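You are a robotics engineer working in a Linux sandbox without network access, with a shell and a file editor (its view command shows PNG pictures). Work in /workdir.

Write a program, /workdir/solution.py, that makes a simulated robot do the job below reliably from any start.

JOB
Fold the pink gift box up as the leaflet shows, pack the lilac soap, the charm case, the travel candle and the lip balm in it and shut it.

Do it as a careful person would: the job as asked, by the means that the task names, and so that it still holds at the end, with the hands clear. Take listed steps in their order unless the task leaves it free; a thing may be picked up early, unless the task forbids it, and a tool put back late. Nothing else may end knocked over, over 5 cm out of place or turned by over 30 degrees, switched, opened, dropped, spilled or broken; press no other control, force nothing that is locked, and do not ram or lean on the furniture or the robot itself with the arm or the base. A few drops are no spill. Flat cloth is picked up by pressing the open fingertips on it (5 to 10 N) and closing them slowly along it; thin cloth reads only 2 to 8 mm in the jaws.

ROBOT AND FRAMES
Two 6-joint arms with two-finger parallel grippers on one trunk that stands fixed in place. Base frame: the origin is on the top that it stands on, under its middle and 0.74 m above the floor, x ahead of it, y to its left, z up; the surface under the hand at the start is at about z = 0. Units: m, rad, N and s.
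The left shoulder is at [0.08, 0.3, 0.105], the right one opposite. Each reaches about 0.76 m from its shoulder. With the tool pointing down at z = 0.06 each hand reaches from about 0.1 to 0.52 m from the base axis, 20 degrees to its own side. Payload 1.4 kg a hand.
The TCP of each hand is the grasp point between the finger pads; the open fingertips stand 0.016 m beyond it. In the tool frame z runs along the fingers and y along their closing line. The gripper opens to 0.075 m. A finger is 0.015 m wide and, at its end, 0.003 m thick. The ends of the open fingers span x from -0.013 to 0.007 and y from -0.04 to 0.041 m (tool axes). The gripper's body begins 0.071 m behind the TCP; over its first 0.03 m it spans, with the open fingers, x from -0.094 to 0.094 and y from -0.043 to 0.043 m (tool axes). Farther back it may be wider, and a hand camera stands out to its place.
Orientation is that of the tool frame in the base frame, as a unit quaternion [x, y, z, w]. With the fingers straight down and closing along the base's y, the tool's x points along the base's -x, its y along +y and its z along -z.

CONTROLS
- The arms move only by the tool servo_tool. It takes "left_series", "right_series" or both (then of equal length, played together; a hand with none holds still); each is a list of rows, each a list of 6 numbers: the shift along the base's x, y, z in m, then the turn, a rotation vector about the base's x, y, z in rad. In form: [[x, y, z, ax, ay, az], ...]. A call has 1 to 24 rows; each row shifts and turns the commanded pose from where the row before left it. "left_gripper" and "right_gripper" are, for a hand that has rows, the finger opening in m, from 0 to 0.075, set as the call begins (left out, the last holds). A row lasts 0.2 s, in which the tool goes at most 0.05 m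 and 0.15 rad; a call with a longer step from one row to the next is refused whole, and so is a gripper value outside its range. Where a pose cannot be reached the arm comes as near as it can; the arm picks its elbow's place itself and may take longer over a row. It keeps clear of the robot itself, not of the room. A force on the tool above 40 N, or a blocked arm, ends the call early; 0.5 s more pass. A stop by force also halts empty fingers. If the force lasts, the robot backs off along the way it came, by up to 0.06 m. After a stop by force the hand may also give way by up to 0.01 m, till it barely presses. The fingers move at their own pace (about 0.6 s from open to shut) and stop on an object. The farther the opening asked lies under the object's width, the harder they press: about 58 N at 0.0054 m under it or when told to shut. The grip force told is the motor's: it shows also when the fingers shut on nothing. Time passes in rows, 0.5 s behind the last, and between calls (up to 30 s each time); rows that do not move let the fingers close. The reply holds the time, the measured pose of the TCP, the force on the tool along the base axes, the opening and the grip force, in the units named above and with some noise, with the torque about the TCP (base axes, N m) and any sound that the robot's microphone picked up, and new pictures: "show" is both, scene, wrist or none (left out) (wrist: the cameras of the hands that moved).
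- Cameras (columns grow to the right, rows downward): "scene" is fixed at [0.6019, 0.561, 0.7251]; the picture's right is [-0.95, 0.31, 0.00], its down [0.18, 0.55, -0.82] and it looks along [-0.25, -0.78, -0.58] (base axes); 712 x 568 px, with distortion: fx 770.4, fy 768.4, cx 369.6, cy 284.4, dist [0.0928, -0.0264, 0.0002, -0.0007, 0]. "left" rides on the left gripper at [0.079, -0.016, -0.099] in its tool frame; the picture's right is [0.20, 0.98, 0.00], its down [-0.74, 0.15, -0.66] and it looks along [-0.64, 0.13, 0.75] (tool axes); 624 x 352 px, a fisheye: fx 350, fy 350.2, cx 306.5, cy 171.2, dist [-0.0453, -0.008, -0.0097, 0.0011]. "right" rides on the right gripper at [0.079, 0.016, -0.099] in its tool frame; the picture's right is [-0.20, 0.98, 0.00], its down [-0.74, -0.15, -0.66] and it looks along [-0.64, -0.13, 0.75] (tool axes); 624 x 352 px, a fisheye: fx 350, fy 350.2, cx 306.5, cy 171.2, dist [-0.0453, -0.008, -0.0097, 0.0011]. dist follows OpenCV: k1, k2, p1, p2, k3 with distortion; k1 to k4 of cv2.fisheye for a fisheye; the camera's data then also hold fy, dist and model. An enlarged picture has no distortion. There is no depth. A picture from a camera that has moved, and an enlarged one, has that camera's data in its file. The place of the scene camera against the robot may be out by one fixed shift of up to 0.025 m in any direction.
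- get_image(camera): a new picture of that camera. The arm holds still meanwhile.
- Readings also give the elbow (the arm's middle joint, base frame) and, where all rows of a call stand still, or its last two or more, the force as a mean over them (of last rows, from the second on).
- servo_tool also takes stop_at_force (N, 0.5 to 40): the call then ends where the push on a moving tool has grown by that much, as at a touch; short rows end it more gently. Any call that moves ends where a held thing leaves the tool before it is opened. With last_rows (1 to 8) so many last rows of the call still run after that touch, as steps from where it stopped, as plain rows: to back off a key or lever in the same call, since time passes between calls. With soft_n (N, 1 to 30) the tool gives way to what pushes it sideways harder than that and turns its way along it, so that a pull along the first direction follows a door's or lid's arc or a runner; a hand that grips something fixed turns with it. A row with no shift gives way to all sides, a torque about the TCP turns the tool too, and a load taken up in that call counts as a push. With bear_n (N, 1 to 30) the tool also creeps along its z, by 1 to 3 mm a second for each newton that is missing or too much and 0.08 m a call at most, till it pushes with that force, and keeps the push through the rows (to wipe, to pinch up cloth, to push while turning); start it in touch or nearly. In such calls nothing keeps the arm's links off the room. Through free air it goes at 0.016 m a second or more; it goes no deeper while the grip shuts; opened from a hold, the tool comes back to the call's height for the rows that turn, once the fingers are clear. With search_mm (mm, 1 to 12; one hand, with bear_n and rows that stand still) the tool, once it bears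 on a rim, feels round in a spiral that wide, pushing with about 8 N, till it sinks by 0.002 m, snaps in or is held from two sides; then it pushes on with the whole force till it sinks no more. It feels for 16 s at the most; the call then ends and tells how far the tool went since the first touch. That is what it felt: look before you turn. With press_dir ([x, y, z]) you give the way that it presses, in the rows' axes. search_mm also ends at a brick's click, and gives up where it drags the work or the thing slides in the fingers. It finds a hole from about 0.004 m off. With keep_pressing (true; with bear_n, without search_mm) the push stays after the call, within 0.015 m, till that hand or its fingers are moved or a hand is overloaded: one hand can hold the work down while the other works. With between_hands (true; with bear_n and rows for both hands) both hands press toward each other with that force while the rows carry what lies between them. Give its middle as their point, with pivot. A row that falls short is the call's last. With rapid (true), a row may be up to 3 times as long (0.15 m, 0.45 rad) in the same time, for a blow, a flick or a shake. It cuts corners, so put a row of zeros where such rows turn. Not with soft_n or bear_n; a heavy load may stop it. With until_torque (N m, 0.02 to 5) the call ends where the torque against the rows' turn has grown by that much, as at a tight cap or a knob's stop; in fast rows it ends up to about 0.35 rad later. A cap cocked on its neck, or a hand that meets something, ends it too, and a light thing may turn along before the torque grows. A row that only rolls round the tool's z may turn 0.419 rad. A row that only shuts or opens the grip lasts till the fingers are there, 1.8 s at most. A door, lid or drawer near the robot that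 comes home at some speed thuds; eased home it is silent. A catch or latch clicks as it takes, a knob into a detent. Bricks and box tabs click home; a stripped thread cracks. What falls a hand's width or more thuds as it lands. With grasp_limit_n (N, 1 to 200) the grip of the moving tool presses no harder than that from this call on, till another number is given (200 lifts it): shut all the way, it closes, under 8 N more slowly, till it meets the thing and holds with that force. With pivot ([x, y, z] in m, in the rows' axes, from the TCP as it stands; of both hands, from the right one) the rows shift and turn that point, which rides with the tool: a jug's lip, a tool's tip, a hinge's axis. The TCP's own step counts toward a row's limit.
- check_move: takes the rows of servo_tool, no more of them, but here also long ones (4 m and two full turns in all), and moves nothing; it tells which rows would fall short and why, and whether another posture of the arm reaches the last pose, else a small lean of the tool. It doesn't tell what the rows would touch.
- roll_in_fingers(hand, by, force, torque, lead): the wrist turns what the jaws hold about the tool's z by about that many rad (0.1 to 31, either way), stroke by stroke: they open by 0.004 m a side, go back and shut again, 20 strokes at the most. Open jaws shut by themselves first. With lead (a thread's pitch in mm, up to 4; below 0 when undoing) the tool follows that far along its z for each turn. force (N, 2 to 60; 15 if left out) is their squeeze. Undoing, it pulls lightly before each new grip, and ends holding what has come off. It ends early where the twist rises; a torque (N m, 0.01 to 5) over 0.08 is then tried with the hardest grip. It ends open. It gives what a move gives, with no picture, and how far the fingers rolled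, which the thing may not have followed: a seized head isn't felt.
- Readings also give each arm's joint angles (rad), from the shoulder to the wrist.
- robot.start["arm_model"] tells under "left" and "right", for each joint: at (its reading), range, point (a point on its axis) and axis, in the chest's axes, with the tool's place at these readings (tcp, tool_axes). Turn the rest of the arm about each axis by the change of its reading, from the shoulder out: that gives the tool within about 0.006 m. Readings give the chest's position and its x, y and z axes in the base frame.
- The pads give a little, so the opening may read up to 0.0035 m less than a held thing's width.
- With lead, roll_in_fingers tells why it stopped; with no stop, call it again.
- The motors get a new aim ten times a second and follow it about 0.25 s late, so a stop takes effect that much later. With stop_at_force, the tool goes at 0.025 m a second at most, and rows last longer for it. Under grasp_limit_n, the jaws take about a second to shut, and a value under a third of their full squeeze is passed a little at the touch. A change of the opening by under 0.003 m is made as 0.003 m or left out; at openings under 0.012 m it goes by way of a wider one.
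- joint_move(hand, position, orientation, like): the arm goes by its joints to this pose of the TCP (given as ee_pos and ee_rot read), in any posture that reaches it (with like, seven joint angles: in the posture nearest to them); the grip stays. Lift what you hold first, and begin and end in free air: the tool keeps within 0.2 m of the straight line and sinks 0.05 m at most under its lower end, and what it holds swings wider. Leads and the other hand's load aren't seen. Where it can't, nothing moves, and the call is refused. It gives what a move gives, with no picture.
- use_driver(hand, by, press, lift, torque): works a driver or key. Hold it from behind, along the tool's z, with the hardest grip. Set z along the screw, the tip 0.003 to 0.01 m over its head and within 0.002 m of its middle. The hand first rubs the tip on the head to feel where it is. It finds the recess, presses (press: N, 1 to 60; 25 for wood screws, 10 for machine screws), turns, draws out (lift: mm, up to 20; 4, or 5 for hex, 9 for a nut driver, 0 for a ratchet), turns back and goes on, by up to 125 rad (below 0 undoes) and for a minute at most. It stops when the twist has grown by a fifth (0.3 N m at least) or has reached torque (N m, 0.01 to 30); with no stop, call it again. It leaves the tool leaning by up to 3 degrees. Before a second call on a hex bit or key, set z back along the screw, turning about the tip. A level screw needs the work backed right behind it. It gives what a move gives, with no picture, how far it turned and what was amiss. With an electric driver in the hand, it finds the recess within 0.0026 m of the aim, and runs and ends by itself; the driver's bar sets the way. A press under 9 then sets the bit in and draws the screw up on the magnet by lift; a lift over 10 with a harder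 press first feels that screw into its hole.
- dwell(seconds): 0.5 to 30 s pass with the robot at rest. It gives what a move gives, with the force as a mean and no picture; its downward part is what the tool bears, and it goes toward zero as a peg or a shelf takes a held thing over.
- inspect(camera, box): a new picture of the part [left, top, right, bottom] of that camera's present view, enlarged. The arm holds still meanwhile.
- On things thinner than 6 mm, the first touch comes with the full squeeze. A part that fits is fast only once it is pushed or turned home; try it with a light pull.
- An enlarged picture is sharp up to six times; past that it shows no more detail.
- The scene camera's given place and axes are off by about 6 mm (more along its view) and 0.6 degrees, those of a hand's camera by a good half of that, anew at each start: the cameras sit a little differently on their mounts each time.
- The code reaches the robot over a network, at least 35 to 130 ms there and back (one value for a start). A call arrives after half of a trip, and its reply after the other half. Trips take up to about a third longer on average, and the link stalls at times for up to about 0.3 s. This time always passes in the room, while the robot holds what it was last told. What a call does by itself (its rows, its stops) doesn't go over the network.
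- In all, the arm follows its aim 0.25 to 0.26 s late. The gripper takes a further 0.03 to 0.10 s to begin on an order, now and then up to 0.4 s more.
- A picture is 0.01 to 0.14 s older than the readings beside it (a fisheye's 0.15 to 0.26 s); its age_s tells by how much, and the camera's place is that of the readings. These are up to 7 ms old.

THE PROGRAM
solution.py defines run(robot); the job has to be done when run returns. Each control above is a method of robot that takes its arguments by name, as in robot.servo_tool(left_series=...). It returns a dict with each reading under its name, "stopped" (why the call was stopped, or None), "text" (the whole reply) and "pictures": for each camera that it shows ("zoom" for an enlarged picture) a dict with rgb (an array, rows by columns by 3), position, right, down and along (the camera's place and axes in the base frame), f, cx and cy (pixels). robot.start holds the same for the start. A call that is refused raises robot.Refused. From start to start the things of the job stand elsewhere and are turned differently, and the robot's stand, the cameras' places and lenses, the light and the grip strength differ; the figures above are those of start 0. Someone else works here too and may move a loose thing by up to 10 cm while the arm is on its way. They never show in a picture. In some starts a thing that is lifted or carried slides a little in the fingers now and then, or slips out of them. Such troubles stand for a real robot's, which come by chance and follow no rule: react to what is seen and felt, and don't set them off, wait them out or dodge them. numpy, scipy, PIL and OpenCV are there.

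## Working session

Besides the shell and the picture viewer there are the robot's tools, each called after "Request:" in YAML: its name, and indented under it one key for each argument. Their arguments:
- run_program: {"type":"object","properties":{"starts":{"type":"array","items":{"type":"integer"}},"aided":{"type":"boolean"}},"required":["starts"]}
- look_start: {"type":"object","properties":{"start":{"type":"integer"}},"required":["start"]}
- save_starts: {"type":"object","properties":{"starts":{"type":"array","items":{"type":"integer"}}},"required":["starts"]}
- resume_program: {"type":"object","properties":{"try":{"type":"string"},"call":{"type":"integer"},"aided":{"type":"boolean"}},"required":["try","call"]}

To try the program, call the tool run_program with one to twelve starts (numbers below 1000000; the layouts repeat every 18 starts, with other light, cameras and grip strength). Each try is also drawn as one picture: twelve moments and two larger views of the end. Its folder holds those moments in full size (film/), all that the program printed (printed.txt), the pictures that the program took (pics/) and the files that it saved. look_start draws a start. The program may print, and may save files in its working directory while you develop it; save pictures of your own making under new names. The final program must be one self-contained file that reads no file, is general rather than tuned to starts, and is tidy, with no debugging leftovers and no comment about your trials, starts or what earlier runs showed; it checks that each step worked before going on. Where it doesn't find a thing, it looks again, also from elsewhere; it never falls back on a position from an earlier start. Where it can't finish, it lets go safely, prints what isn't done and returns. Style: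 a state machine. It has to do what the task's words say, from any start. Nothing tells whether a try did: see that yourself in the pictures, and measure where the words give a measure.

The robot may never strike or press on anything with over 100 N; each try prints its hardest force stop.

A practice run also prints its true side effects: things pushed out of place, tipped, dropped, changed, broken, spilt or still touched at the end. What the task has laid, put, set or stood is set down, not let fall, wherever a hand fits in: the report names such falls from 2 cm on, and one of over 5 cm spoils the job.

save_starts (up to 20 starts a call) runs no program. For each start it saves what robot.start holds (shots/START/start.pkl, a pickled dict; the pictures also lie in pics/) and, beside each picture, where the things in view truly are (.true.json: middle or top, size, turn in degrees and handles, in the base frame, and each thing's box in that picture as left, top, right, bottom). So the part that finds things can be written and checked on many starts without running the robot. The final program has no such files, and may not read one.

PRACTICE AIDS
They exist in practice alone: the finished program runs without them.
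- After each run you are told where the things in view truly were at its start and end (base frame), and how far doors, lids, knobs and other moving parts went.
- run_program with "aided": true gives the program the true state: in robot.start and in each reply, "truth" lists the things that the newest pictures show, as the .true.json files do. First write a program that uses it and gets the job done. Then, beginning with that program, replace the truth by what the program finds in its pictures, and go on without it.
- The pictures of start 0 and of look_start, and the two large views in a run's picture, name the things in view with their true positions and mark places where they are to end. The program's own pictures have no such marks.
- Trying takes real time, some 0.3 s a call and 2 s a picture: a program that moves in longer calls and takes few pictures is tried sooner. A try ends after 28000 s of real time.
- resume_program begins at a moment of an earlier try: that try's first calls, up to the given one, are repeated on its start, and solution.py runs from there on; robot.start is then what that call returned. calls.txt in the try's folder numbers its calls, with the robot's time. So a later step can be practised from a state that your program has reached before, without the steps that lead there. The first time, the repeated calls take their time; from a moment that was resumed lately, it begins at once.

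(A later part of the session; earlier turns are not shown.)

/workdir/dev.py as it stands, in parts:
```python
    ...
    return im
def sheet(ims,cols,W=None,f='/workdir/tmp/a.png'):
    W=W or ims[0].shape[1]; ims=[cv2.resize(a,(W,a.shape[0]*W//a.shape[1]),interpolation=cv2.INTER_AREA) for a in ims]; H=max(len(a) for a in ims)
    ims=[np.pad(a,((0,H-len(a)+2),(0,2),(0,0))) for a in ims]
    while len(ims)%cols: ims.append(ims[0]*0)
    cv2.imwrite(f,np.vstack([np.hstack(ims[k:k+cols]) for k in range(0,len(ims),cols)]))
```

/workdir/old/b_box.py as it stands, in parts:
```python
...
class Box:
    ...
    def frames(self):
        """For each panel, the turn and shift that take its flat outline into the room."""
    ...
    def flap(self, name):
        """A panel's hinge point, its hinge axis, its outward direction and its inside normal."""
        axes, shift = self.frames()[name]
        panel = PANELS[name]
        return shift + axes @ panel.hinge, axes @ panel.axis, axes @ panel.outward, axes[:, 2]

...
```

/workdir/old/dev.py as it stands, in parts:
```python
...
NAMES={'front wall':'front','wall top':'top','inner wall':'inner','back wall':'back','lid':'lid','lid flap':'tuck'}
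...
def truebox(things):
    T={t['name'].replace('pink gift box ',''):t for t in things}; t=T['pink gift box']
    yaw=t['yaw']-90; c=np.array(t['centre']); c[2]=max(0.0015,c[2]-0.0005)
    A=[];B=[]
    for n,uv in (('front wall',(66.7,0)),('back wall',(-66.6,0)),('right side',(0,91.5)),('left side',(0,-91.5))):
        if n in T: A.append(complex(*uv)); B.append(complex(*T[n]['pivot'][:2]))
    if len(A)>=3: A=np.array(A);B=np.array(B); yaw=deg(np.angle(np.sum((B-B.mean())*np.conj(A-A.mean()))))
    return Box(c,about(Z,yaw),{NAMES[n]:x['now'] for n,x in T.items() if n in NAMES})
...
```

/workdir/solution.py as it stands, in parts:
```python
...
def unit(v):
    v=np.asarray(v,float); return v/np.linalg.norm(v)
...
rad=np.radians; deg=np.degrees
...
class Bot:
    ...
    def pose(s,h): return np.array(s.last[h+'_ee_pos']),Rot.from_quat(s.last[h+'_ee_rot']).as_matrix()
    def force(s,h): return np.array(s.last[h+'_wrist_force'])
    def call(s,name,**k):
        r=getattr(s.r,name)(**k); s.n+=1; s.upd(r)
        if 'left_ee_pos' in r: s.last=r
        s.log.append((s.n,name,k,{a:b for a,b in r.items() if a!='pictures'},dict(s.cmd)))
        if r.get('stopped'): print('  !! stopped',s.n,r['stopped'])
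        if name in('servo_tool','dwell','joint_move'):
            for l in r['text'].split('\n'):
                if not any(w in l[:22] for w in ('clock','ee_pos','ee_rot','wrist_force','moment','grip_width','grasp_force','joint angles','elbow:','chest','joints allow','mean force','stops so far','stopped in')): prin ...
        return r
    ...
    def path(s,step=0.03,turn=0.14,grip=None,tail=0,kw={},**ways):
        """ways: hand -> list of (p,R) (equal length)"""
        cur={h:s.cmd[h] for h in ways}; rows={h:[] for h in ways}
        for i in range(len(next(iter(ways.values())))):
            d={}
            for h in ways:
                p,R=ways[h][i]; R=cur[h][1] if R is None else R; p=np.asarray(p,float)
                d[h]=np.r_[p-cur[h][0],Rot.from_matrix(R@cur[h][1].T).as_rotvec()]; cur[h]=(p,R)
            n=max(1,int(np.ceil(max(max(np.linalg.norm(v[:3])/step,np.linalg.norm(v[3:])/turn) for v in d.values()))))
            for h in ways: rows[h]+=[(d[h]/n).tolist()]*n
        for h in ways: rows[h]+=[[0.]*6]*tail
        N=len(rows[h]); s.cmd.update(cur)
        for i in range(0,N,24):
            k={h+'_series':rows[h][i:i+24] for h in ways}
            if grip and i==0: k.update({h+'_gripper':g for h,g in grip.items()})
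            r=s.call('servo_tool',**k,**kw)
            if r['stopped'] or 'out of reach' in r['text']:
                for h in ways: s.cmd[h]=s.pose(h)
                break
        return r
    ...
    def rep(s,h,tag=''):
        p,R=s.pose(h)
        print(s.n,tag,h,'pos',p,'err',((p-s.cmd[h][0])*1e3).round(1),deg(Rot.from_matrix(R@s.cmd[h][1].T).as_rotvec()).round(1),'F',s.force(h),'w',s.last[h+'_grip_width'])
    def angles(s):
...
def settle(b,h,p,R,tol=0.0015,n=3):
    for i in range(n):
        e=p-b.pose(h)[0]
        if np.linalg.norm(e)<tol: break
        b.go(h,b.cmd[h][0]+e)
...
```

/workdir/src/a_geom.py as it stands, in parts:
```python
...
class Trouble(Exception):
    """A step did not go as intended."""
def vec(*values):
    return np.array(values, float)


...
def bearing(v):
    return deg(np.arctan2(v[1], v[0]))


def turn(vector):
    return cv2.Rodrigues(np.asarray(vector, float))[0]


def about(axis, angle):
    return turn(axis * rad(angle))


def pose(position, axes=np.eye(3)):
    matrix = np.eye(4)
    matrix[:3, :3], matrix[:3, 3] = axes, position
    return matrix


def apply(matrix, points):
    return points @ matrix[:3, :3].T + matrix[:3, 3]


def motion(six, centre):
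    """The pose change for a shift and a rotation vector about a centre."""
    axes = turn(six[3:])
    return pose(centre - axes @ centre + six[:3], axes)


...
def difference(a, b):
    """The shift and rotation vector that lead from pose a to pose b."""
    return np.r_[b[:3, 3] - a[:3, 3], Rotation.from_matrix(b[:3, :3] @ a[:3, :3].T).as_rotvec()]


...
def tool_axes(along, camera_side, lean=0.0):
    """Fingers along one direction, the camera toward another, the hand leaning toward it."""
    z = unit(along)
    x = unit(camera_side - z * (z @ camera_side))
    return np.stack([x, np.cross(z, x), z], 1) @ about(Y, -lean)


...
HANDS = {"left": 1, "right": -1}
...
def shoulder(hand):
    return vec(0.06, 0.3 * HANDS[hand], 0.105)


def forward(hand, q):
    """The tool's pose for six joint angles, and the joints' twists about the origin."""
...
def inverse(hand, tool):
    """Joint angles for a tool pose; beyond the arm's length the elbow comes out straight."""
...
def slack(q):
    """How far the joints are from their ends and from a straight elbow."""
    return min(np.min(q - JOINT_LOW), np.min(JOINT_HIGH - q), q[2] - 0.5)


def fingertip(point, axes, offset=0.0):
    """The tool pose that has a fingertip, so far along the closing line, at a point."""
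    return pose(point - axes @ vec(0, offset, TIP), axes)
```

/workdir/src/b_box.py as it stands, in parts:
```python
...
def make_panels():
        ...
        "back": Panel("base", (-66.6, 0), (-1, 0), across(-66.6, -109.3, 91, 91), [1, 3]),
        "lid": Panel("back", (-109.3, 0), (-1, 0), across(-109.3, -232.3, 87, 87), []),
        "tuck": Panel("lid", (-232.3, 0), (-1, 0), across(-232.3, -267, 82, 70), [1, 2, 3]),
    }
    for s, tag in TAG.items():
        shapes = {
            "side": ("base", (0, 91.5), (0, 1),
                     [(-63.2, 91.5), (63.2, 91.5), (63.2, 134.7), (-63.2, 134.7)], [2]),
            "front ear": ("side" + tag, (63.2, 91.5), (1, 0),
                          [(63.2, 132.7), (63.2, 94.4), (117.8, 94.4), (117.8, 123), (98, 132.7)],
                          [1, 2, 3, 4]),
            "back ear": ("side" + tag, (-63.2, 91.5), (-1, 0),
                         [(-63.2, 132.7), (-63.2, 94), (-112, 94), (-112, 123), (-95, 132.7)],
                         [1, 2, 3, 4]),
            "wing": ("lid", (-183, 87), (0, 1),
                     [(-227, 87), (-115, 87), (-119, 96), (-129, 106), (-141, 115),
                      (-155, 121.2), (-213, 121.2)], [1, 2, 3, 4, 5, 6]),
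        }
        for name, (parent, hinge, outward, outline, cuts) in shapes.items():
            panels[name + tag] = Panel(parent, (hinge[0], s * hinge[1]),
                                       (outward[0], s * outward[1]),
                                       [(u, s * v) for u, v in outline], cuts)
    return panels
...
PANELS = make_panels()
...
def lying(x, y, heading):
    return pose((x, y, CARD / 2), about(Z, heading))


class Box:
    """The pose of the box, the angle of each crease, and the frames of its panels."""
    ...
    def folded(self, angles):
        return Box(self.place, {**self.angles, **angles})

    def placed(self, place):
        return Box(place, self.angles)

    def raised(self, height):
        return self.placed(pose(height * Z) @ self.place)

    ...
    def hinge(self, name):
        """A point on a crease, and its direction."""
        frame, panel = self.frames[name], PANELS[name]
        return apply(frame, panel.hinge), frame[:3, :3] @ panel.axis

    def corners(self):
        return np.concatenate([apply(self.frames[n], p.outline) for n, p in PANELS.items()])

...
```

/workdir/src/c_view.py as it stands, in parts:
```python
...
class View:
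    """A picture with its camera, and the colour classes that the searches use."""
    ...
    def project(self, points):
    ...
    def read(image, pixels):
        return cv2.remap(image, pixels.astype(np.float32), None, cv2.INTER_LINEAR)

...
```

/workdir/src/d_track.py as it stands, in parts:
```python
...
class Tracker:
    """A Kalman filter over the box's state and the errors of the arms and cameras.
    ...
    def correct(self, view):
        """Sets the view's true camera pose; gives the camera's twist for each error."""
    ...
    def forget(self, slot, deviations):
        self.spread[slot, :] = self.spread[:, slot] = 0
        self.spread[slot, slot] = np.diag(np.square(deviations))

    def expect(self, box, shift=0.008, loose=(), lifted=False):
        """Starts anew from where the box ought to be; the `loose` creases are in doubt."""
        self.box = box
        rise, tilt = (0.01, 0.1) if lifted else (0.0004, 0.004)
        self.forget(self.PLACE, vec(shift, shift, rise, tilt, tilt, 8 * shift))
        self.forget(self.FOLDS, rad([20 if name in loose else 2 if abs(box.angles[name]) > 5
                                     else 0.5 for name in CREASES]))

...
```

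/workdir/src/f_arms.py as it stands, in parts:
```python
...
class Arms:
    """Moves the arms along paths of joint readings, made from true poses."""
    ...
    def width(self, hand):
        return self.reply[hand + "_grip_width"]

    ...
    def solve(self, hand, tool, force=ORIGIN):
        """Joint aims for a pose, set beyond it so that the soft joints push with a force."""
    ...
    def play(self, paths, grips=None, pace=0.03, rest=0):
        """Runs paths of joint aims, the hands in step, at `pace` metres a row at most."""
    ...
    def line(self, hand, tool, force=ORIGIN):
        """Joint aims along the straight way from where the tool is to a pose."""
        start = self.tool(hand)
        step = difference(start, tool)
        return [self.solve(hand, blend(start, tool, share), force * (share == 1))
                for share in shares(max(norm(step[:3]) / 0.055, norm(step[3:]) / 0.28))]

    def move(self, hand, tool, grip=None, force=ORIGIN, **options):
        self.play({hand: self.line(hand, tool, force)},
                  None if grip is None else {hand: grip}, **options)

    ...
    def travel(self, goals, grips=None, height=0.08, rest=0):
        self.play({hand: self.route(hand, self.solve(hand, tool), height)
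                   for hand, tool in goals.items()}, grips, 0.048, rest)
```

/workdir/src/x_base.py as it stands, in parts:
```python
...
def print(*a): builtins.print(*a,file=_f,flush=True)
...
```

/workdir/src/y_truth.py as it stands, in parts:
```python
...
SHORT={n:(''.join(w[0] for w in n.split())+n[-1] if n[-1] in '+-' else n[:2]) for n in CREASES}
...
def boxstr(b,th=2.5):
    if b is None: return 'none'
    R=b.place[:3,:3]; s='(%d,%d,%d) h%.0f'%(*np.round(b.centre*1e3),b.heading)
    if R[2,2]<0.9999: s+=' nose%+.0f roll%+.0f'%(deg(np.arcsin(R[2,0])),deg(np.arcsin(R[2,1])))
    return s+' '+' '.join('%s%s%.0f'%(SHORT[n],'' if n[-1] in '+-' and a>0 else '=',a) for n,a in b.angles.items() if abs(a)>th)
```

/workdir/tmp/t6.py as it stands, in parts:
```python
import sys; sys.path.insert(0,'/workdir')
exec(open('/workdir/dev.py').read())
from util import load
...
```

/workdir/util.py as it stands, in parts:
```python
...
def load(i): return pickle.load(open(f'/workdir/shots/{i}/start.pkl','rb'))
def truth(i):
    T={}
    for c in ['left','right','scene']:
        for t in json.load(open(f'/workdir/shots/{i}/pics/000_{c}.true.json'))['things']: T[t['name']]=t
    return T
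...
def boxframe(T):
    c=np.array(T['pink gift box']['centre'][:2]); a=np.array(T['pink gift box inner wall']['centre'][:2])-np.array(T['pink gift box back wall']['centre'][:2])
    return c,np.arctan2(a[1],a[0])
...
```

```bash
cd /workdir && sed -i 's/("side" + tag, (63.2, 91.5)/("side" + tag, (63.2, 113.3)/; s/("side" + tag, (-63.2, 91.5)/("side" + tag, (-63.2, 113.3)/; s/("lid", (-183, 87)/("lid", (-171, 87)/' src/b_box.py && python3 - <<'E'
exec(open('/workdir/dev.py').read())
from util import truth
R={}
for i in range(18):
    T=truth(i); b=truebox(T.values())
    for n,t in T.items():
        k=n.replace('pink gift box ','')
        if k in NAMES: R.setdefault(SHORT[NAMES[k]],[]).append((t['pivot']-b.hinge(NAMES[k])[0])@b.place[:3,:2]*1e3)
print({k:np.mean(v,0).round(1).tolist() for k,v in R.items()})
# reach study
def grip(name,r,off,lean,cam):
    p=PANELS[name]; return pose(p.hinge+r*p.outward+off*cam,tool_axes(-p.outward,cam,lean))
for lean in (10,15,25):
  for cx in (0.28,0.32,0.38,0.46):
    print(lean,cx,[round(float(slack(inverse('left',Box(lying(cx,0.0,0),{'side+':a}).frames['side+']@grip('side+',0.034,-0.09,lean,-X)))),2) for a in (20,25,45,70,90,110,130,145)])
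E
```

```text
{'in': [0.0, -0.1], 'to': [-0.0, 0.1], 'fr': [-0.0, -0.0], 'fe+': [0.1, 0.4], 'fe-': [-0.0, -0.5], 's+': [-0.0, -0.0], 's-': [-0.0, -0.0], 'ba': [0.0, 0.1], 'be+': [-0.0, 0.5], 'be-': [0.2, -0.5], 'w+': [-0.4, -0.2], 'li': [0.1, 0.1], 'tu': [0.0, 0.1], 'w-': [-0.3, 0.4]}
10 0.28 [0.38, 0.46, 0.83, 0.89, 0.61, 0.28, -0.17, -0.65]
10 0.32 [0.37, 0.46, 0.82, 0.82, 0.55, 0.2, -0.42, -0.61]
10 0.38 [0.37, 0.46, 0.81, 0.69, 0.4, -0.26, -0.35, -0.54]
10 0.46 [0.37, 0.45, 0.54, 0.07, -0.26, -0.26, -0.27, -0.46]
15 0.28 [0.43, 0.51, 0.82, 1.0, 0.71, 0.38, -0.05, -0.61]
15 0.32 [0.43, 0.51, 0.86, 0.94, 0.66, 0.33, -0.18, -0.56]
15 0.38 [0.42, 0.5, 0.85, 0.83, 0.54, 0.15, -0.29, -0.49]
15 0.46 [0.42, 0.49, 0.74, 0.39, -0.26, -0.26, -0.26, -0.39]
25 0.28 [0.46, 0.48, 0.63, 0.89, 0.91, 0.59, 0.18, -0.23]
25 0.32 [0.56, 0.63, 0.8, 1.05, 0.89, 0.57, 0.15, -0.38]
25 0.38 [0.55, 0.62, 0.94, 1.1, 0.82, 0.5, -0.02, -0.35]
25 0.46 [0.55, 0.61, 0.92, 0.77, 0.43, -0.26, -0.26, -0.26]
```

```bash
cd /workdir && sed -i 's/(63.2, 113.3)/(63.2, 113.8)/; s/(-63.2, 113.3)/(-63.2, 113.8)/; s/(-171, 87)/(-171.4, 86.7)/' src/b_box.py && python3 - <<'E'
exec(open('/workdir/dev.py').read())
def grip(name,r,off,lean,cam):
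    p=PANELS[name]; return pose(p.hinge+r*p.outward+off*cam,tool_axes(-p.outward,cam,lean))
def amax(cx,y,h,lean,off):
    for a in range(90,171,2):
        if slack(inverse('left',Box(lying(cx,y,h),{'side+':a}).frames['side+']@grip('side+',0.034,off,lean,-X)))<0.06: return a-2
    return 170
for lean in (15,25,32):
  for cx in (0.26,0.30):
    print(lean,cx,[(y,[amax(cx,y,h,lean,-0.09) for h in (-20,-10,0,10)]) for y in (-0.06,0,0.06)])
print(inverse('left',Box(lying(.28,0,0),{'side+':136}).frames['side+']@grip('side+',0.034,-.09,25,-X)))
E
```

```text
15 0.26 [(-0.06, [120, 118, 116, 114]), (0, [136, 130, 126, 122]), (0.06, [150, 142, 136, 132])]
15 0.3 [(-0.06, [114, 114, 112, 112]), (0, [134, 128, 122, 120]), (0.06, [150, 142, 134, 130])]
25 0.26 [(-0.06, [136, 128, 124, 120]), (0, [150, 142, 134, 128]), (0.06, [162, 154, 146, 138])]
25 0.3 [(-0.06, [134, 126, 122, 118]), (0, [152, 142, 134, 128]), (0.06, [166, 154, 146, 138])]
32 0.26 [(-0.06, [146, 136, 128, 124]), (0, [160, 148, 140, 134]), (0.06, [170, 160, 152, 144])]
32 0.3 [(-0.06, [148, 136, 128, 122]), (0, [164, 150, 140, 132]), (0.06, [170, 164, 152, 144])]
[-0.9033  0.9322  1.0818  1.5062  0.8264 -0.8833]
```

```bash
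cd /workdir && cat > src/g_bench.py <<'E'
# ---------------------------------------------------------------- handling the box

def edge_grip(name, radius, camera_side, offset, lean):
    """A grip across a flap's free edge: the flap, and the tool's pose on the flat blank."""
    panel = PANELS[name]
    return name, pose(panel.hinge + radius * panel.outward + offset * camera_side,
                      tool_axes(-panel.outward, camera_side, lean))


def on(box, grip):
    return box.frames[grip[0]] @ grip[1]


class Bench:
    """Looking at the box, holding it down, gripping its flaps and moving them."""

    def __init__(self, robot):
        self.robot, self.tracker = robot, Tracker()
        self.arms = Arms(robot, self.tracker)
        self.grips, self.balance = {}, {}

    @property
    def box(self):
        return self.tracker.box

    def picture(self, camera):
        joints = self.arms.joints(camera) if camera in HANDS else None
        view = View(camera, self.robot.get_image(camera=camera)["pictures"][camera], joints,
                    self.balance.get(camera))
        self.balance[camera] = view.balance
        self.tracker.correct(view)
        return view

    def glance(self, hand):
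        return self.tracker.fit(self.picture(hand))

    def lookout(self, hand, target, swing=0.0):
        """A pose above the table from which the hand's camera overlooks a point."""
        foot = shoulder(hand) * (1, 1, 0)
        way = about(Z, swing * HANDS[hand]) @ (target * (1, 1, 0) - foot)
        spot = foot + np.clip(norm(way) - 0.13, 0.2, 0.38) * unit(way)
        return pose(spot + 0.165 * Z, tool_axes(-Z, -way, 3))

    def look(self, *hands, u=0.0):
        target = apply(self.box.place, u * X)
        self.arms.travel({hand: self.lookout(hand, target) for hand in hands},
                         dict.fromkeys(hands, OPEN), self.clearance(), rest=1)
        for hand in hands:
            self.glance(hand)

    def clearance(self):
        return max(0.06, self.box.corners()[:, 2].max() + 0.025)

    def stand_by(self, hand):
        self.arms.travel({hand: self.lookout(hand, vec(0.4, 0.24 * HANDS[hand], 0))},
                         height=self.clearance())

    def pressing(self, hand, point):
        along = about(X, -12 * HANDS[hand]) @ -Z
        return fingertip(point * (1, 1, 0) + CARD * Z, tool_axes(along, -X, 12))

    def press(self, spots, force=6.0):
        """Sets the shut fingers on points of flat card and keeps them pressing."""
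        tools = {hand: self.pressing(hand, point) for hand, point in spots.items()}
        self.arms.travel({hand: pose(0.02 * Z) @ tool for hand, tool in tools.items()},
                         dict.fromkeys(tools, 0), self.clearance())
        self.arms.play({hand: [self.arms.solve(hand, tool), self.arms.solve(hand, tool, -force * Z)]
                        for hand, tool in tools.items()}, pace=0.015)

    def rise(self, *hands, height=0.05, grip=None):
        """Takes the load off the hands and lifts them straight up."""
        self.arms.play({hand: [self.arms.joints(hand)]
                        + self.arms.line(hand, pose(height * Z) @ self.arms.tool(hand))
                        for hand in hands}, grip and dict.fromkeys(hands, grip))

    def drag(self, spots, place, force=6.0):
        """Slides the blank to a place under fingertips that press on it."""
        self.press(spots, force)
        stages, paths = self.box.stages(self.box.placed(place)), {}
        for hand, spot in spots.items():
            points = [spot] + [apply(box.place @ invert(self.box.place), spot) for box in stages]
            paths[hand] = [self.arms.solve(hand, self.pressing(hand, end),
                                           force * (0.55 * (end - start) / (norm(end - start) + 1e-3) - Z))
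                           for start, end in zip(points, points[1:])]
        self.arms.play(paths, pace=0.02)
        self.rise(*spots, height=0.03)
        self.tracker.expect(stages[-1], 0.02)

    def take(self, grips, shape, opening=0.044, run_in=0.04, sink=0.0):
        """Slides open jaws over the edges of low flaps, as they lie in `shape`."""
        tools = {hand: pose(-sink * Z) @ on(shape, grip) for hand, grip in grips.items()}
        ready = {hand: pose(run_in * shape.place[:3, :3] @ PANELS[grips[hand][0]].outward) @ tool
                 for hand, tool in tools.items()}
        self.arms.travel(ready, dict.fromkeys(grips, opening), self.clearance())
        self.arms.settle(ready)
        self.arms.play({hand: self.arms.line(hand, tool) for hand, tool in tools.items()},
                       pace=0.02)

    def clamp(self, grips, shape):
        """Shuts the jaws on flaps, and checks that there is card between them."""
        self.arms.play({hand: [self.arms.solve(hand, on(shape, grip))]
                        for hand, grip in grips.items()}, dict.fromkeys(grips, 0), rest=2)
        self.grips.update(grips)
        self.tracker.expect(shape)
        self.check_grips()

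    def check_grips(self):
        for hand, (name, _) in self.grips.items():
            if self.arms.width(hand) < 0.001:
                raise Trouble(f"the {hand} hand does not hold the {name} panel")

    def guide(self, *goals, pace=0.03):
        """Takes the box through these states by the flaps that the hands hold."""
        stages = [box for start, goal in zip((self.box, *goals), goals)
                  for box in start.stages(goal)]
        self.arms.play({hand: [self.arms.solve(hand, on(box, grip)) for box in stages]
                        for hand, grip in self.grips.items()}, pace=pace)
        self.tracker.expect(goals[-1])
        self.check_grips()

    def release(self, hand, opening=0.04):
        """Opens the jaws and draws them off the flap."""
        name, _ = self.grips.pop(hand)
        self.arms.grip({hand: opening})
        self.arms.move(hand, self.arms.tool(hand) @ pose(-0.04 * Z))
        self.tracker.expect(self.box, loose=[name])


E
cat > src/h_job.py <<'E'
# ---------------------------------------------------------------- the job

class Job(Bench):

    def carry_gift(self, hand, source, target):
        self.arms.travel({hand: pose(0.05 * Z) @ source}, {hand: OPEN}, self.clearance())
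        self.arms.move(hand, source, pace=0.02)
        self.arms.grip({hand: 0})
        self.arms.travel({hand: pose(0.015 * Z) @ target}, height=0.06)
        self.arms.move(hand, target, pace=0.01)
        self.arms.grip({hand: OPEN})
        self.rise(hand)

    def centre_blank(self):
        for _ in range(3):
            if abs(self.box.centre[1]) < 0.09:
                break
            hand = "left" if self.box.centre[1] > 0 else "right"
            self.drag({hand: apply(self.box.place, -0.03 * X)},
                      lying(max(self.box.centre[0], 0.28), 0, self.box.heading))
            self.look(*HANDS)
        return "overhang"

    def overhang(self):
        goal = lying(self.edge - 0.04, 0, 0)
        for _ in range(6):
            miss = difference(self.box.place, goal)
            if abs(miss[0]) + 0.12 * abs(miss[5]) < 0.012 and abs(miss[1]) < 0.03:
                return "fold_sides"
            middle = apply(self.box.place, -0.04 * X)
            self.drag({hand: middle + 0.1 * s * turn(-miss[3:] / 2) @ Y for hand, s in HANDS.items()}, goal)
            self.look(*HANDS)
        raise Trouble("the blank does not come to the table's edge")

    def fold_sides(self):
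        grips = {hand: edge_grip("side" + TAG[s], 0.033, -X, -0.088, 22) for hand, s in HANDS.items()}
        shape = self.box.folded({"side+": 25, "side-": 25})
        self.take(grips, shape, sink=0.007)
        self.clamp(grips, shape.raised(0.002))
        for hand, s in HANDS.items():
            side = "side" + TAG[s]
            shape = self.box.placed(lying(0.29, 0.04 * s, -10 * s))
            self.guide(shape.raised(0.004), shape.folded({side: 150}).raised(-0.002))
            self.note()
            self.guide(self.box.placed(lying(0.3, 0, 0)).folded({side: 70}))
            self.release(hand)
            self.stand_by(hand)
        self.look(*HANDS)
        return "fold_ears"

    def fold_ear(self, hand, end):
        s = HANDS[hand]
        opening, lean, lead = 0.044, (8 if end > 0 else 25), (0.005 if end > 0 else 0.022)
        axes = tool_axes(-Z, -X, lean)

        def tool(out, inward, height=0.013):
            point = vec(end * (0.0632 + lead + out / 1000), s * (0.0915 - inward / 1000), height)
            return self.box.place @ fingertip(point, axes, -s * opening / 2)

        self.arms.travel({hand: tool(30, -28)}, {hand: opening}, self.clearance())
        arc = [(28, 0), (19, 18), (2, 28), (-15, 28), (-26, 22)]
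        self.arms.play({hand: [self.arms.solve(hand, tool(*spot)) for spot in arc]}, pace=0.012)
        self.note()
        self.arms.play({hand: [self.arms.solve(hand, tool(-30, 22))]}, {hand: 0.012}, rest=2)
        self.note()
        self.arms.grip({hand: 0.005})
        self.note(hand)
        self.arms.play({hand: [self.arms.solve(hand, tool(-22, 22)), self.arms.solve(hand, tool(-5, 24, 0.06))]}, {hand: opening})

    def fold_ears(self):
        for hand, s in HANDS.items():
            self.press({OTHER[hand]: apply(self.box.place, vec(-0.16, -0.06 * s, 0))}, 10)
            for end in (1, -1):
                self.fold_ear(hand, end)
            self.rise(OTHER[hand])
            self.look(*HANDS)
        return "done"

    def note(self, *cameras):
        pass


E
cat > src/z_dev.py <<'E'
import builtins,pickle,base64,traceback,time
_f=open('out.txt','w')
def say(*a): builtins.print(*a,file=_f,flush=True)
class Spy:
    def __init__(s,r): s.r=r; s.start=r.start; s.Refused=r.Refused; s.n=CALL0; s.log=[]; s.true=None; s.T={}; s.clock=0; s.see(r.start)
    def see(s,r):
        if r.get('truth'):
            s.true=truebox(r['truth'],s.true); s.T.update({t['name']:t for t in r['truth']})
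        s.clock=r.get('clock',s.clock)
    def __getattr__(s,name):
        def call(**k):
            r=getattr(s.r,name)(**k); s.n+=1; s.see(r)
            s.log.append((s.n,name,k,{a:b for a,b in r.items() if a!='pictures'}))
            if name in('servo_tool','dwell'):
                for l in r['text'].split('\n'):
                    if not any(w in l[:22] for w in ('clock','ee_pos','ee_rot','wrist_force','moment','grip_width','grasp_force','joint angles','elbow:','chest','joints allow','mean force','stops so far','stopped in')): say('  >>',s.n,l)
            return r
        return call
def plain(b): return b and (b.place,b.angles)
class Dev(Job):
    def __init__(s,robot):
        super().__init__(robot); s.looks=[]; s.snaps=[]; s.scene=None
    def note(s,*cams,tag=''):
        r=s.arms.reply
        say('  ',s.robot.n,tag,boxstr(s.robot.true),'| w %.1f %.1f'%(r['left_grip_width']*1e3,r['right_grip_width']*1e3),'F',*[np.round(r[h+'_wrist_force']).astype(int).tolist() for h in HANDS])
        for c in cams:
            if c=='zoom': s.zoom()
            else: s.robot.get_image(camera=c)
    def zoom(s,half=0.16,u=0.0):
        s.scene=s.scene or s.picture('scene'); P=apply((s.robot.true or s.box).place,vec(u,0,0.02)); c=s.scene.project(P); w=half*s.scene.lens['f']/norm(P-s.scene.eye)
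        b=[int(x) for x in (max(0,c[0]-w),max(0,c[1]-w*.8),min(712,c[0]+w),min(568,c[1]+w*.8))]
        if b[2]-b[0]>30 and b[3]-b[1]>30: s.robot.inspect(camera='scene',box=b)
    def glance(s,hand):
        v=s.picture(hand); t=s.tracker
        s.looks.append(dict(n=s.robot.n,cam=hand,joints=v.joints,guess=plain(t.box),true=plain(s.robot.true),errors=t.errors.copy(),spread=t.spread.copy(),state=s.state))
        t.box=s.robot.true; t.forget(t.PLACE,six(0.0005,0.2)); t.forget(t.FOLDS,rad(np.ones(14)*0.5))
        q=t.fit(v,(40,30,20,12,8,5,3)); t.box=s.robot.true
        return q
    def survey(s):
        s.edge=0.425; s.tracker.box=s.robot.true
        for h in HANDS: s.glance(h)
        s.arms.play({h:[vec(-0.1*k,-0.35,1.55,1.45,-0.7*k,-1.57*k)] for h,k in HANDS.items()},pace=0.048,rest=1)
        for h in HANDS: s.glance(h)
        s.look(*HANDS)
        for n,h,spot in (('lilac soap','right',(0.12,-0.42)),('charm case','right',(0.2,-0.42)),('travel candle','left',(0.3,0.48))):
            t=s.robot.T[n]; p=vec(*t['centre'][:2],0.024); a0=bearing(shoulder(h)-p); per=180 if 'soap' in n else 90
            a=a0+(t['yaw']+90-a0+per/2)%per-per/2
            s.carry_gift(h,pose(p,tool_axes(-Z,about(Z,a)@X)),pose(vec(*spot,0.025),tool_axes(-Z,shoulder(h)-vec(*spot,0))))
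        s.look(*HANDS)
        return 'centre_blank'
def run(robot):
    spy=Spy(robot); j=Dev(spy); j.state='survey'
    if SNAP:
        d=pickle.loads(base64.b64decode(SNAP)); j.arms.aim=d.pop('aim'); j.tracker.errors=d.pop('errors'); j.tracker.spread=d.pop('spread'); j.tracker.box=Box(*d.pop('box')); t=d.pop('true'); spy.true=t and Box(*t); spy.T=d.pop('T'); j.__dict__.update(d)
        j.state=FIRST or j.state
    try:
        while j.state not in('done',LAST):
            say('==',j.state,'call',spy.n,'t %.0f'%spy.clock,boxstr(spy.true))
            j.snaps.append((spy.n,pickle.dumps({**{k:v for k,v in j.__dict__.items() if k not in('robot','tracker','arms','looks','snaps','scene')},'aim':dict(j.arms.aim),'errors':j.tracker.errors,'spread':j.tracker.spread,'box':plain(j.box),'true':plain(spy.true),'T':spy.T})))
            j.state=getattr(j,j.state)()
        j.snaps.append((spy.n,pickle.dumps({**{k:v for k,v in j.__dict__.items() if k not in('robot','tracker','arms','looks','snaps','scene')},'aim':dict(j.arms.aim),'errors':j.tracker.errors,'spread':j.tracker.spread,'box':plain(j.box),'true':plain(spy.true),'T':spy.T})))
    except Exception: say(traceback.format_exc(-4)[-700:])
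    say('== END',j.state,'call',spy.n,'t %.0f'%spy.clock,boxstr(spy.true))
    try: j.zoom()
    finally: pickle.dump(dict(log=spy.log,looks=j.looks,snaps=j.snaps),open('log.pkl','wb'))
E
cat > mkdev <<'E'
#!/usr/bin/env python3
"""mkdev [last=STATE] [from=RUN:STATE[:k]] [first=STATE] [extra=file]"""
import sys,glob,pickle,base64,py_compile
o=dict(a.split('=') for a in sys.argv[1:]); snap='';n=0
if 'from' in o:
    r,st,*k=o['from'].split(':'); d=sorted(glob.glob(f'/workdir/runs/{r}*'))[-1]
    n,b=[(n,b) for n,b in pickle.load(open(d+'/log.pkl','rb'))['snaps'] if pickle.loads(b)['state']==st][int(k[0]) if k else 0]
    snap=base64.b64encode(b).decode(); print('resume',d.split('/')[-1],'call',n)
s=''.join(open(f).read() for f in sorted(glob.glob('/workdir/src/[a-h]_*.py'))+['/workdir/src/y_truth.py'])
s+=f"CALL0={n}; FIRST={o.get('first')!r}; LAST={o.get('last')!r}; SNAP={snap!r}; OPT={o!r}\n"+open('/workdir/src/z_dev.py').read()
if 'extra' in o: s+=open(o['extra']).read()
open('/workdir/solution.py','w').write(s); py_compile.compile('/workdir/solution.py',doraise=True)
E
chmod +x mkdev
cat > dry.py <<'E'
# kinematic dry run of solution.py (dev build): python3 dry.py [start]
import sys,os,numpy as np; sys.path.insert(0,'/workdir'); from util import load,truth
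os.chdir('/workdir/tmp'); G={}; exec(compile(open('/workdir/solution.py').read(),'/workdir/solution.py','exec'),G); globals().update({k:v for k,v in G.items() if k[0]!='_'})
st=int(sys.argv[1]) if len(sys.argv)>1 else 15
class Fake:
    Refused=KeyError
    def __init__(s):
        s.start=load(st); s.start['truth']=list(truth(st).values()); s.t=0; s.w={h:.075 for h in HANDS}; s.low=9
        s.T={h:pose(s.start[h+'_ee_pos'],Rotation.from_quat(s.start[h+'_ee_rot']).as_matrix()) for h in HANDS}
        if SNAP: s.T={h:forward(h,q)[0] for h,q in pickle.loads(base64.b64decode(SNAP))['aim'].items()}; s.start.pop('truth')
    def rep(s):
        r=dict(stopped=None,text='clock',clock=s.t)
        for h in HANDS: r.update({h+'_ee_pos':s.T[h][:3,3],h+'_ee_rot':Rotation.from_matrix(s.T[h][:3,:3]).as_quat(),h+'_grip_width':max(s.w[h],.0021),h+'_wrist_force':[0,0,0]})
        return r
    def dwell(s,seconds): s.t+=seconds; return s.rep()
    def get_image(s,camera): return dict(pictures=s.start['pictures'])
    def inspect(s,**k): return {}
    def servo_tool(s,**k):
        for h in HANDS:
            s.w[h]=k.get(h+'_gripper',s.w[h])
            for row in k.get(h+'_series',()):
                row=np.array(row); assert norm(row[:3])<=.05 and norm(row[3:])<=.15,row
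                s.T[h]=motion(row,s.T[h][:3,3])@s.T[h]; n=len(k[h+'_series']); q=inverse(h,s.T[h])
                if slack(q)<0.02 and s.low!=s.t: s.low=s.t; G['say']('   tight',h,q.round(2))
        s.t+=.6+.2*n; return s.rep()
G['Dev'].glance=lambda s,h:1.0; G['Dev'].note=lambda s,*a,**k:None
G['run'](Fake()); print(open('out.txt').read())
E
./mkdev && python3 dry.py
```

```text
== survey call 1 t 0 (198,74,2) h1 
== centre_blank call 25 t 44 (198,74,2) h1 
== overhang call 25 t 44 (198,74,2) h1 
== fold_sides call 30 t 55 (198,74,2) h1 
   tight left [-0.9   1.03  1.07  1.54  1.01 -0.79]
   tight right [ 0.9   1.03  1.07  1.54 -1.01  0.79]
== fold_ears call 44 t 85 (198,74,2) h1 
== END done call 72 t 136 (198,74,2) h1 
```

```bash
cd /workdir && sed -i 's/lying(0.29, 0.04 \* s, -10 \* s)/lying(0.29, 0.055 * s, -14 * s)/' src/h_job.py && ./mkdev && python3 dry.py
```

```text
== survey call 1 t 0 (198,74,2) h1 
== centre_blank call 25 t 44 (198,74,2) h1 
== overhang call 25 t 44 (198,74,2) h1 
== fold_sides call 30 t 55 (198,74,2) h1 
== fold_ears call 44 t 85 (198,74,2) h1 
== END done call 72 t 136 (198,74,2) h1 
```

Request:
run_program:
  starts: [15]
  aided: true

```text
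start 15: the program ran to its end; ended at 10 s after 9 calls; force stops 0; side effects: none; picture: runs/023_start15/film.png
truly, at the start (base frame, m): pink gift box middle [0.198, 0.074, 0.002], turned 91.0 degrees; lilac soap middle [0.235, -0.197, 0.013], turned -100.0 degrees; pink gift box inside top [0.197, 0.074, 0.003], turned 91.0 degrees; charm case middle [0.198, -0.108, 0.015], turned -169.0 degrees; travel candle middle [0.369, 0.265, 0.014], turned 104.0 degrees; lip balm middle [0.21, 0.448, 0.012], turned -155.0 degrees; pink gift box right front ear middle [0.286, 0.189, 0.002], turned to -0.0 degrees (shut 90.0, open 0.0); pink gift box inner wall middle [0.336, 0.078, 0.002], turned to 0.0 degrees (shut 90.0, open 0.0); pink gift box right side middle [0.196, 0.187, 0.002], turned to 0.0 degrees (shut 90.0, open 0.0); pink gift box wall top middle [0.311, 0.077, 0.002], turned to -0.0 degrees (shut 90.0, open 0.0); pink gift box front wall middle [0.287, 0.076, 0.002], turned to -0.0 degrees (shut 90.0, open 0.0); pink gift box left front ear middle [0.291, -0.036, 0.002], turned to -0.0 degrees (shut 90.0, open 0.0); pink gift box right back ear middle [0.108, 0.185, 0.002], turned to 0.0 degrees (shut 90.0, open 0.0); pink gift box left side middle [0.201, -0.039, 0.002], turned to 0.0 degrees (shut 90.0, open 0.0); pink gift box back wall middle [0.11, 0.072, 0.002], turned to -0.0 degrees (shut 90.0, open 0.0); pink gift box left back ear middle [0.113, -0.041, 0.002], turned to 0.0 degrees (shut 90.0, open 0.0)
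truly, at the end (base frame, m): pink gift box middle [0.198, 0.074, 0.002], turned 91.0 degrees; lilac soap middle [0.235, -0.197, 0.013], turned -100.0 degrees; pink gift box inside top [0.197, 0.074, 0.003], turned 91.0 degrees; charm case middle [0.198, -0.108, 0.015], turned -169.0 degrees; travel candle middle [0.369, 0.265, 0.014], turned 104.0 degrees; lip balm middle [0.21, 0.448, 0.012], turned -155.0 degrees; pink gift box left side middle [0.201, -0.039, 0.002], turned to 0.0 degrees (shut 90.0, open 0.0); pink gift box left back ear middle [0.113, -0.041, 0.002], turned to 0.0 degrees (shut 90.0, open 0.0); pink gift box right side middle [0.196, 0.187, 0.002], turned to 0.0 degrees (shut 90.0, open 0.0); pink gift box back wall middle [0.11, 0.072, 0.002], turned to -0.0 degrees (shut 90.0, open 0.0); pink gift box right back ear middle [0.108, 0.185, 0.002], turned to 0.0 degrees (shut 90.0, open 0.0); pink gift box front wall middle [0.287, 0.076, 0.002], turned to -0.0 degrees (shut 90.0, open 0.0); pink gift box left front ear middle [0.291, -0.036, 0.002], turned to -0.0 degrees (shut 90.0, open 0.0); pink gift box right front ear middle [0.286, 0.189, 0.002], turned to -0.0 degrees (shut 90.0, open 0.0); pink gift box wall top middle [0.311, 0.077, 0.002], turned to -0.0 degrees (shut 90.0, open 0.0); pink gift box left lid wing middle [0.027, -0.033, 0.002], turned to 0.0 degrees (shut 90.0, open 0.0)
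truly, parts that move: pink gift box right front ear turns from 90 (shut) to 0 (open) degrees: -0 at the start, -0 to -0 on the way, -0 at the end; pink gift box inner wall turns from 90 (shut) to 0 (open) degrees: 0 at the start, 0 to 0 on the way, 0 at the end; pink gift box right side turns from 90 (shut) to 0 (open) degrees: 0 at the start, 0 to 0 on the way, 0 at the end; pink gift box wall top turns from 90 (shut) to 0 (open) degrees: -0 at the start, -0 to -0 on the way, -0 at the end; pink gift box front wall turns from 90 (shut) to 0 (open) degrees: -0 at the start, -0 to -0 on the way, -0 at the end; pink gift box left front ear turns from 90 (shut) to 0 (open) degrees: -0 at the start, -0 to -0 on the way, -0 at the end; pink gift box right back ear turns from 90 (shut) to 0 (open) degrees: 0 at the start, 0 to 0 on the way, 0 at the end; pink gift box left side turns from 90 (shut) to 0 (open) degrees: 0 at the start, 0 to 0 on the way, 0 at the end
```

```bash
cd /workdir && ./out 200
```

```text
== survey call 1 t 1 (198,74,2) h1 
  >> 7 left hand out of reach, approached as far as the arm can: row 18 (row 18: the arm would meet the other arm; short by 0.004 m and 0.07 rad)
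  >> 7 right hand out of reach, approached as far as the arm can: row 18 (row 18: the arm would meet the other arm; short by 0.007 m and 0.105 rad)
fromkeys(hands, OPEN), self.clearance(), rest=1)
                     ^^^^^^^^^^^^^^^^^^^^^^^^^^^^^^^^^^^^^^^^^^^^^^^^^^^^^
  File "solution.py", line 587, in travel
    self.play({hand: self.route(hand, self.solve(hand, tool), height)
    ~~~~~~~~~^^^^^^^^^^^^^^^^^^^^^^^^^^^^^^^^^^^^^^^^^^^^^^^^^^^^^^^^
               for hand, tool in goals.items()}, grips, 0.048, rest)
               ^^^^^^^^^^^^^^^^^^^^^^^^^^^^^^^^^^^^^^^^^^^^^^^^^^^^^
  File "solution.py", line 539, in play
    raise Trouble(self.reply["stopped"] or "an arm fell short of its path")
<run_path>.Trouble: stopped in row 18 (left hand): the arm was blocked (arm near the other arm); the commanded pose is now the measured one

== END survey call 7 t 9 (198,74,2) h1 
```

```bash
cd /workdir && cat > exp/e16.py <<'E'
import pickle
def run(robot):
    rng=np.random.default_rng(int(robot.start['left_ee_pos'][2]*1e6)+int(robot.start['right_ee_pos'][0]*1e5)); out=[]
    T0={h:pose(robot.start[h+'_ee_pos'],Rotation.from_quat(robot.start[h+'_ee_rot']).as_matrix()) for h in HANDS}
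    while len(out)<170:
        c=vec(rng.uniform(.12,.42),rng.uniform(-.07,.07),0); P={}
        for h,s in HANDS.items():
            for _ in range(60):
                p=c+vec(rng.normal()*.05,0,rng.choice([0.03,0.03,rng.uniform(.02,.18)])); a=rng.uniform(0,360)
                R=tool_axes(vec(rng.normal()*.35+.2,-s*.3+rng.normal()*.6,-1),about(Z,a)@X)
                Ts=[pose(p+s*d*Y,R) for d in np.linspace(.17,0,18)]
                if min(slack(inverse(h,T)) for T in Ts[::4]+Ts[-1:])>.05:
                    q0,q1=inverse(h,T0[h]),inverse(h,Ts[0]); P[h]=[forward(h,q0+(q1-q0)*t)[0] for t in np.linspace(0,1,8)[:-1]]+Ts; break
        if len(P)<2: continue
        try: r=robot.check_move(**{h+'_series':[difference(a,b).tolist() for a,b in zip(P[h],P[h][1:])] for h in P})
        except robot.Refused as e: continue
        out.append((P,r['text']))
    pickle.dump(out,open('log.pkl','wb'))
E
./mk src/a_geom.py exp/e16.py
```

```text
(no output)
```

Request:
run_program:
  starts: [15,21]
  aided: true

```text
start 15: the program ran to its end; ended at 22 s after 170 calls; force stops 0; side effects: none; picture: runs/024_start15/film.png
truly, at the start (base frame, m): pink gift box middle [0.198, 0.074, 0.002], turned 91.0 degrees; lilac soap middle [0.235, -0.197, 0.013], turned -100.0 degrees; pink gift box inside top [0.197, 0.074, 0.003], turned 91.0 degrees; charm case middle [0.198, -0.108, 0.015], turned -169.0 degrees; travel candle middle [0.369, 0.265, 0.014], turned 104.0 degrees; lip balm middle [0.21, 0.448, 0.012], turned -155.0 degrees; pink gift box right front ear middle [0.286, 0.189, 0.002], turned to -0.0 degrees (shut 90.0, open 0.0); pink gift box inner wall middle [0.336, 0.078, 0.002], turned to 0.0 degrees (shut 90.0, open 0.0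); pink gift box right side middle [0.196, 0.187, 0.002], turned to 0.0 degrees (shut 90.0, open 0.0); pink gift box wall top middle [0.311, 0.077, 0.002], turned to -0.0 degrees (shut 90.0, open 0.0); pink gift box front wall middle [0.287, 0.076, 0.002], turned to -0.0 degrees (shut 90.0, open 0.0); pink gift box left front ear middle [0.291, -0.036, 0.002], turned to -0.0 degrees (shut 90.0, open 0.0); pink gift box right back ear middle [0.108, 0.185, 0.002], turned to 0.0 degrees (shut 90.0, open 0.0); pink gift box left side middle [0.201, -0.039, 0.002], turned to 0.0 degrees (shut 90.0, open 0.0); pink gift box back wall middle [0.11, 0.072, 0.002], turned to -0.0 degrees (shut 90.0, open 0.0); pink gift box left back ear middle [0.113, -0.041, 0.002], turned to 0.0 degrees (shut 90.0, open 0.0)
truly, at the end (base frame, m): pink gift box middle [0.198, 0.074, 0.002], turned 91.0 degrees; lilac soap middle [0.235, -0.197, 0.013], turned -100.0 degrees; pink gift box inside top [0.197, 0.074, 0.003], turned 91.0 degrees; charm case middle [0.198, -0.108, 0.015], turned -169.0 degrees; travel candle middle [0.369, 0.265, 0.014], turned 104.0 degrees; lip balm middle [0.21, 0.448, 0.012], turned -155.0 degrees; pink gift box right front ear middle [0.286, 0.189, 0.002], turned to -0.0 degrees (shut 90.0, open 0.0); pink gift box inner wall middle [0.336, 0.078, 0.002], turned to 0.0 degrees (shut 90.0, open 0.0); pink gift box right side middle [0.196, 0.187, 0.002], turned to 0.0 degrees (shut 90.0, open 0.0); pink gift box wall top middle [0.311, 0.077, 0.002], turned to -0.0 degrees (shut 90.0, open 0.0); pink gift box front wall middle [0.287, 0.076, 0.002], turned to -0.0 degrees (shut 90.0, open 0.0); pink gift box left front ear middle [0.291, -0.036, 0.002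], turned to -0.0 degrees (shut 90.0, open 0.0); pink gift box right back ear middle [0.108, 0.185, 0.002], turned to 0.0 degrees (shut 90.0, open 0.0); pink gift box left side middle [0.201, -0.039, 0.002], turned to 0.0 degrees (shut 90.0, open 0.0); pink gift box back wall middle [0.11, 0.072, 0.002], turned to -0.0 degrees (shut 90.0, open 0.0); pink gift box left back ear middle [0.113, -0.041, 0.002], turned to 0.0 degrees (shut 90.0, open 0.0)
truly, parts that move: pink gift box right front ear turns from 90 (shut) to 0 (open) degrees: -0 at the start, -0 to -0 on the way, -0 at the end; pink gift box inner wall turns from 90 (shut) to 0 (open) degrees: 0 at the start, 0 to 0 on the way, 0 at the end; pink gift box right side turns from 90 (shut) to 0 (open) degrees: 0 at the start, 0 to 0 on the way, 0 at the end; pink gift box wall top turns from 90 (shut) to 0 (open) degrees: -0 at the start, -0 to -0 on the way, -0 at the end; pink gift box front wall turns from 90 (shut) to 0 (open) degrees: -0 at the start, -0 to -0 on the way, -0 at the end; pink gift box left front ear turns from 90 (shut) to 0 (open) degrees: -0 at the start, -0 to -0 on the way, -0 at the end; pink gift box right back ear turns from 90 (shut) to 0 (open) degrees: 0 at the start, 0 to 0 on the way, 0 at the end; pink gift box left side turns from 90 (shut) to 0 (open) degrees: 0 at the start, 0 to 0 on the way, 0 at the end

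start 21: the program ran to its end; ended at 19 s after 170 calls; force stops 0; side effects: none; picture: runs/024_start21/film.png
truly, at the start (base frame, m): pink gift box middle [0.201, 0.117, 0.002], turned 85.0 degrees; lilac soap middle [0.158, -0.16, 0.013], turned 19.0 degrees; pink gift box inside top [0.199, 0.117, 0.003], turned 85.0 degrees; charm case middle [0.272, -0.081, 0.015], turned 136.0 degrees; travel candle middle [0.207, 0.445, 0.014], turned -177.0 degrees; lip balm middle [0.307, 0.373, 0.012], turned 30.0 degrees; pink gift box right front ear middle [0.301, 0.221, 0.002], turned to -0.0 degrees (shut 90.0, open 0.0); pink gift box right side middle [0.211, 0.229, 0.002], turned to 0.0 degrees (shut 90.0, open 0.0); pink gift box inner wall middle [0.338, 0.104, 0.002], turned to 0.0 degrees (shut 90.0, open 0.0); pink gift box wall top middle [0.313, 0.106, 0.002], turned to -0.0 degrees (shut 90.0, open 0.0); pink gift box front wall middle [0.289, 0.109, 0.002], turned to -0.0 degrees (shut 90.0, open 0.0); pink gift box right back ear middle [0.124, 0.237, 0.002], turned to 0.0 degrees (shut 90.0, open 0.0); pink gift box left front ear middle [0.281, -0.004, 0.002], turned to -0.0 degrees (shut 90.0, open 0.0); pink gift box back wall middle [0.113, 0.125, 0.002], turned to -0.0 degrees (shut 90.0, open 0.0); pink gift box left side middle [0.191, 0.004, 0.002], turned to 0.0 degrees (shut 90.0, open 0.0); pink gift box right lid wing middle [0.037, 0.235, 0.002], turned to 0.0 degrees (shut 90.0, open 0.0)
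truly, at the end (base frame, m): pink gift box middle [0.201, 0.117, 0.002], turned 85.0 degrees; lilac soap middle [0.158, -0.16, 0.013], turned 19.0 degrees; pink gift box inside top [0.199, 0.117, 0.003], turned 85.0 degrees; charm case middle [0.272, -0.081, 0.015], turned 136.0 degrees; travel candle middle [0.207, 0.445, 0.014], turned -177.0 degrees; lip balm middle [0.307, 0.373, 0.012], turned 30.0 degrees; pink gift box right front ear middle [0.301, 0.221, 0.002], turned to -0.0 degrees (shut 90.0, open 0.0); pink gift box right side middle [0.211, 0.229, 0.002], turned to 0.0 degrees (shut 90.0, open 0.0); pink gift box inner wall middle [0.338, 0.104, 0.002], turned to 0.0 degrees (shut 90.0, open 0.0); pink gift box wall top middle [0.313, 0.106, 0.002], turned to -0.0 degrees (shut 90.0, open 0.0); pink gift box front wall middle [0.289, 0.109, 0.002], turned to -0.0 degrees (shut 90.0, open 0.0); pink gift box right back ear middle [0.124, 0.237, 0.002], turned to 0.0 degrees (shut 90.0, open 0.0); pink gift box left front ear middle [0.281, -0.004, 0.002], turned to -0.0 degrees (shut 90.0, open 0.0); pink gift box back wall middle [0.113, 0.125, 0.002], turned to -0.0 degrees (shut 90.0, open 0.0); pink gift box left side middle [0.191, 0.004, 0.002], turned to 0.0 degrees (shut 90.0, open 0.0); pink gift box right lid wing middle [0.037, 0.235, 0.002], turned to 0.0 degrees (shut 90.0, open 0.0)
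truly, parts that move: pink gift box right front ear turns from 90 (shut) to 0 (open) degrees: -0 at the start, -0 to -0 on the way, -0 at the end; pink gift box right side turns from 90 (shut) to 0 (open) degrees: 0 at the start, 0 to 0 on the way, 0 at the end; pink gift box inner wall turns from 90 (shut) to 0 (open) degrees: 0 at the start, 0 to 0 on the way, 0 at the end; pink gift box wall top turns from 90 (shut) to 0 (open) degrees: -0 at the start, -0 to -0 on the way, -0 at the end; pink gift box front wall turns from 90 (shut) to 0 (open) degrees: -0 at the start, -0 to -0 on the way, -0 at the end; pink gift box right back ear turns from 90 (shut) to 0 (open) degrees: 0 at the start, 0 to 0 on the way, 0 at the end; pink gift box left front ear turns from 90 (shut) to 0 (open) degrees: -0 at the start, -0 to -0 on the way, -0 at the end; pink gift box back wall turns from 90 (shut) to 0 (open) degrees: -0 at the start, -0 to -0 on the way, -0 at the end
```

```bash
cd /workdir && python3 - <<'E'
import pickle,glob,re,collections
D=sum([pickle.load(open(f,'rb')) for f in glob.glob('/workdir/runs/024*/log.pkl')],[])
print(D[0][1][:700]); print(collections.Counter(re.sub(r'[\d.]+','#',t)[:110] for P,t in D).most_common(8))
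E
```

```text
right hand would fall short: row 7, 8, 9 (row 7: the arm would meet the robot's body; short by 0.01 m and 0.105 rad; another posture of the arm reaches the last pose)
[('every row is in reach', 173), ('left hand would fall short: row #, #, # (row #: the arm would meet the other arm; short by # m and # rad; anot', 51), ('left hand would fall short: row #, # (row #: the arm would meet the other arm; short by # m and # rad; another', 21), ('left hand would fall short: row # (row #: the arm would meet the other arm; short by # m and # rad; another po', 19), ('left hand would fall short: row #, #, #, #, #, #, #, #, #, #, #, #, #, #, #, #, #, # (row #: the arm would mee', 8), ("left hand would fall short: row #, # (row #: the arm would meet the robot's body; short by # m and # rad; anot", 7), ('right hand would fall short: row #, #, #, #, #, #, #, #, #, #, #, #, #, #, #, #, #, #, # (row #: the arm would', 5), ("left hand would fall short: row #, #, #, #, #, # (row #: the arm would meet the robot's body; short by # m and", 5)]
```

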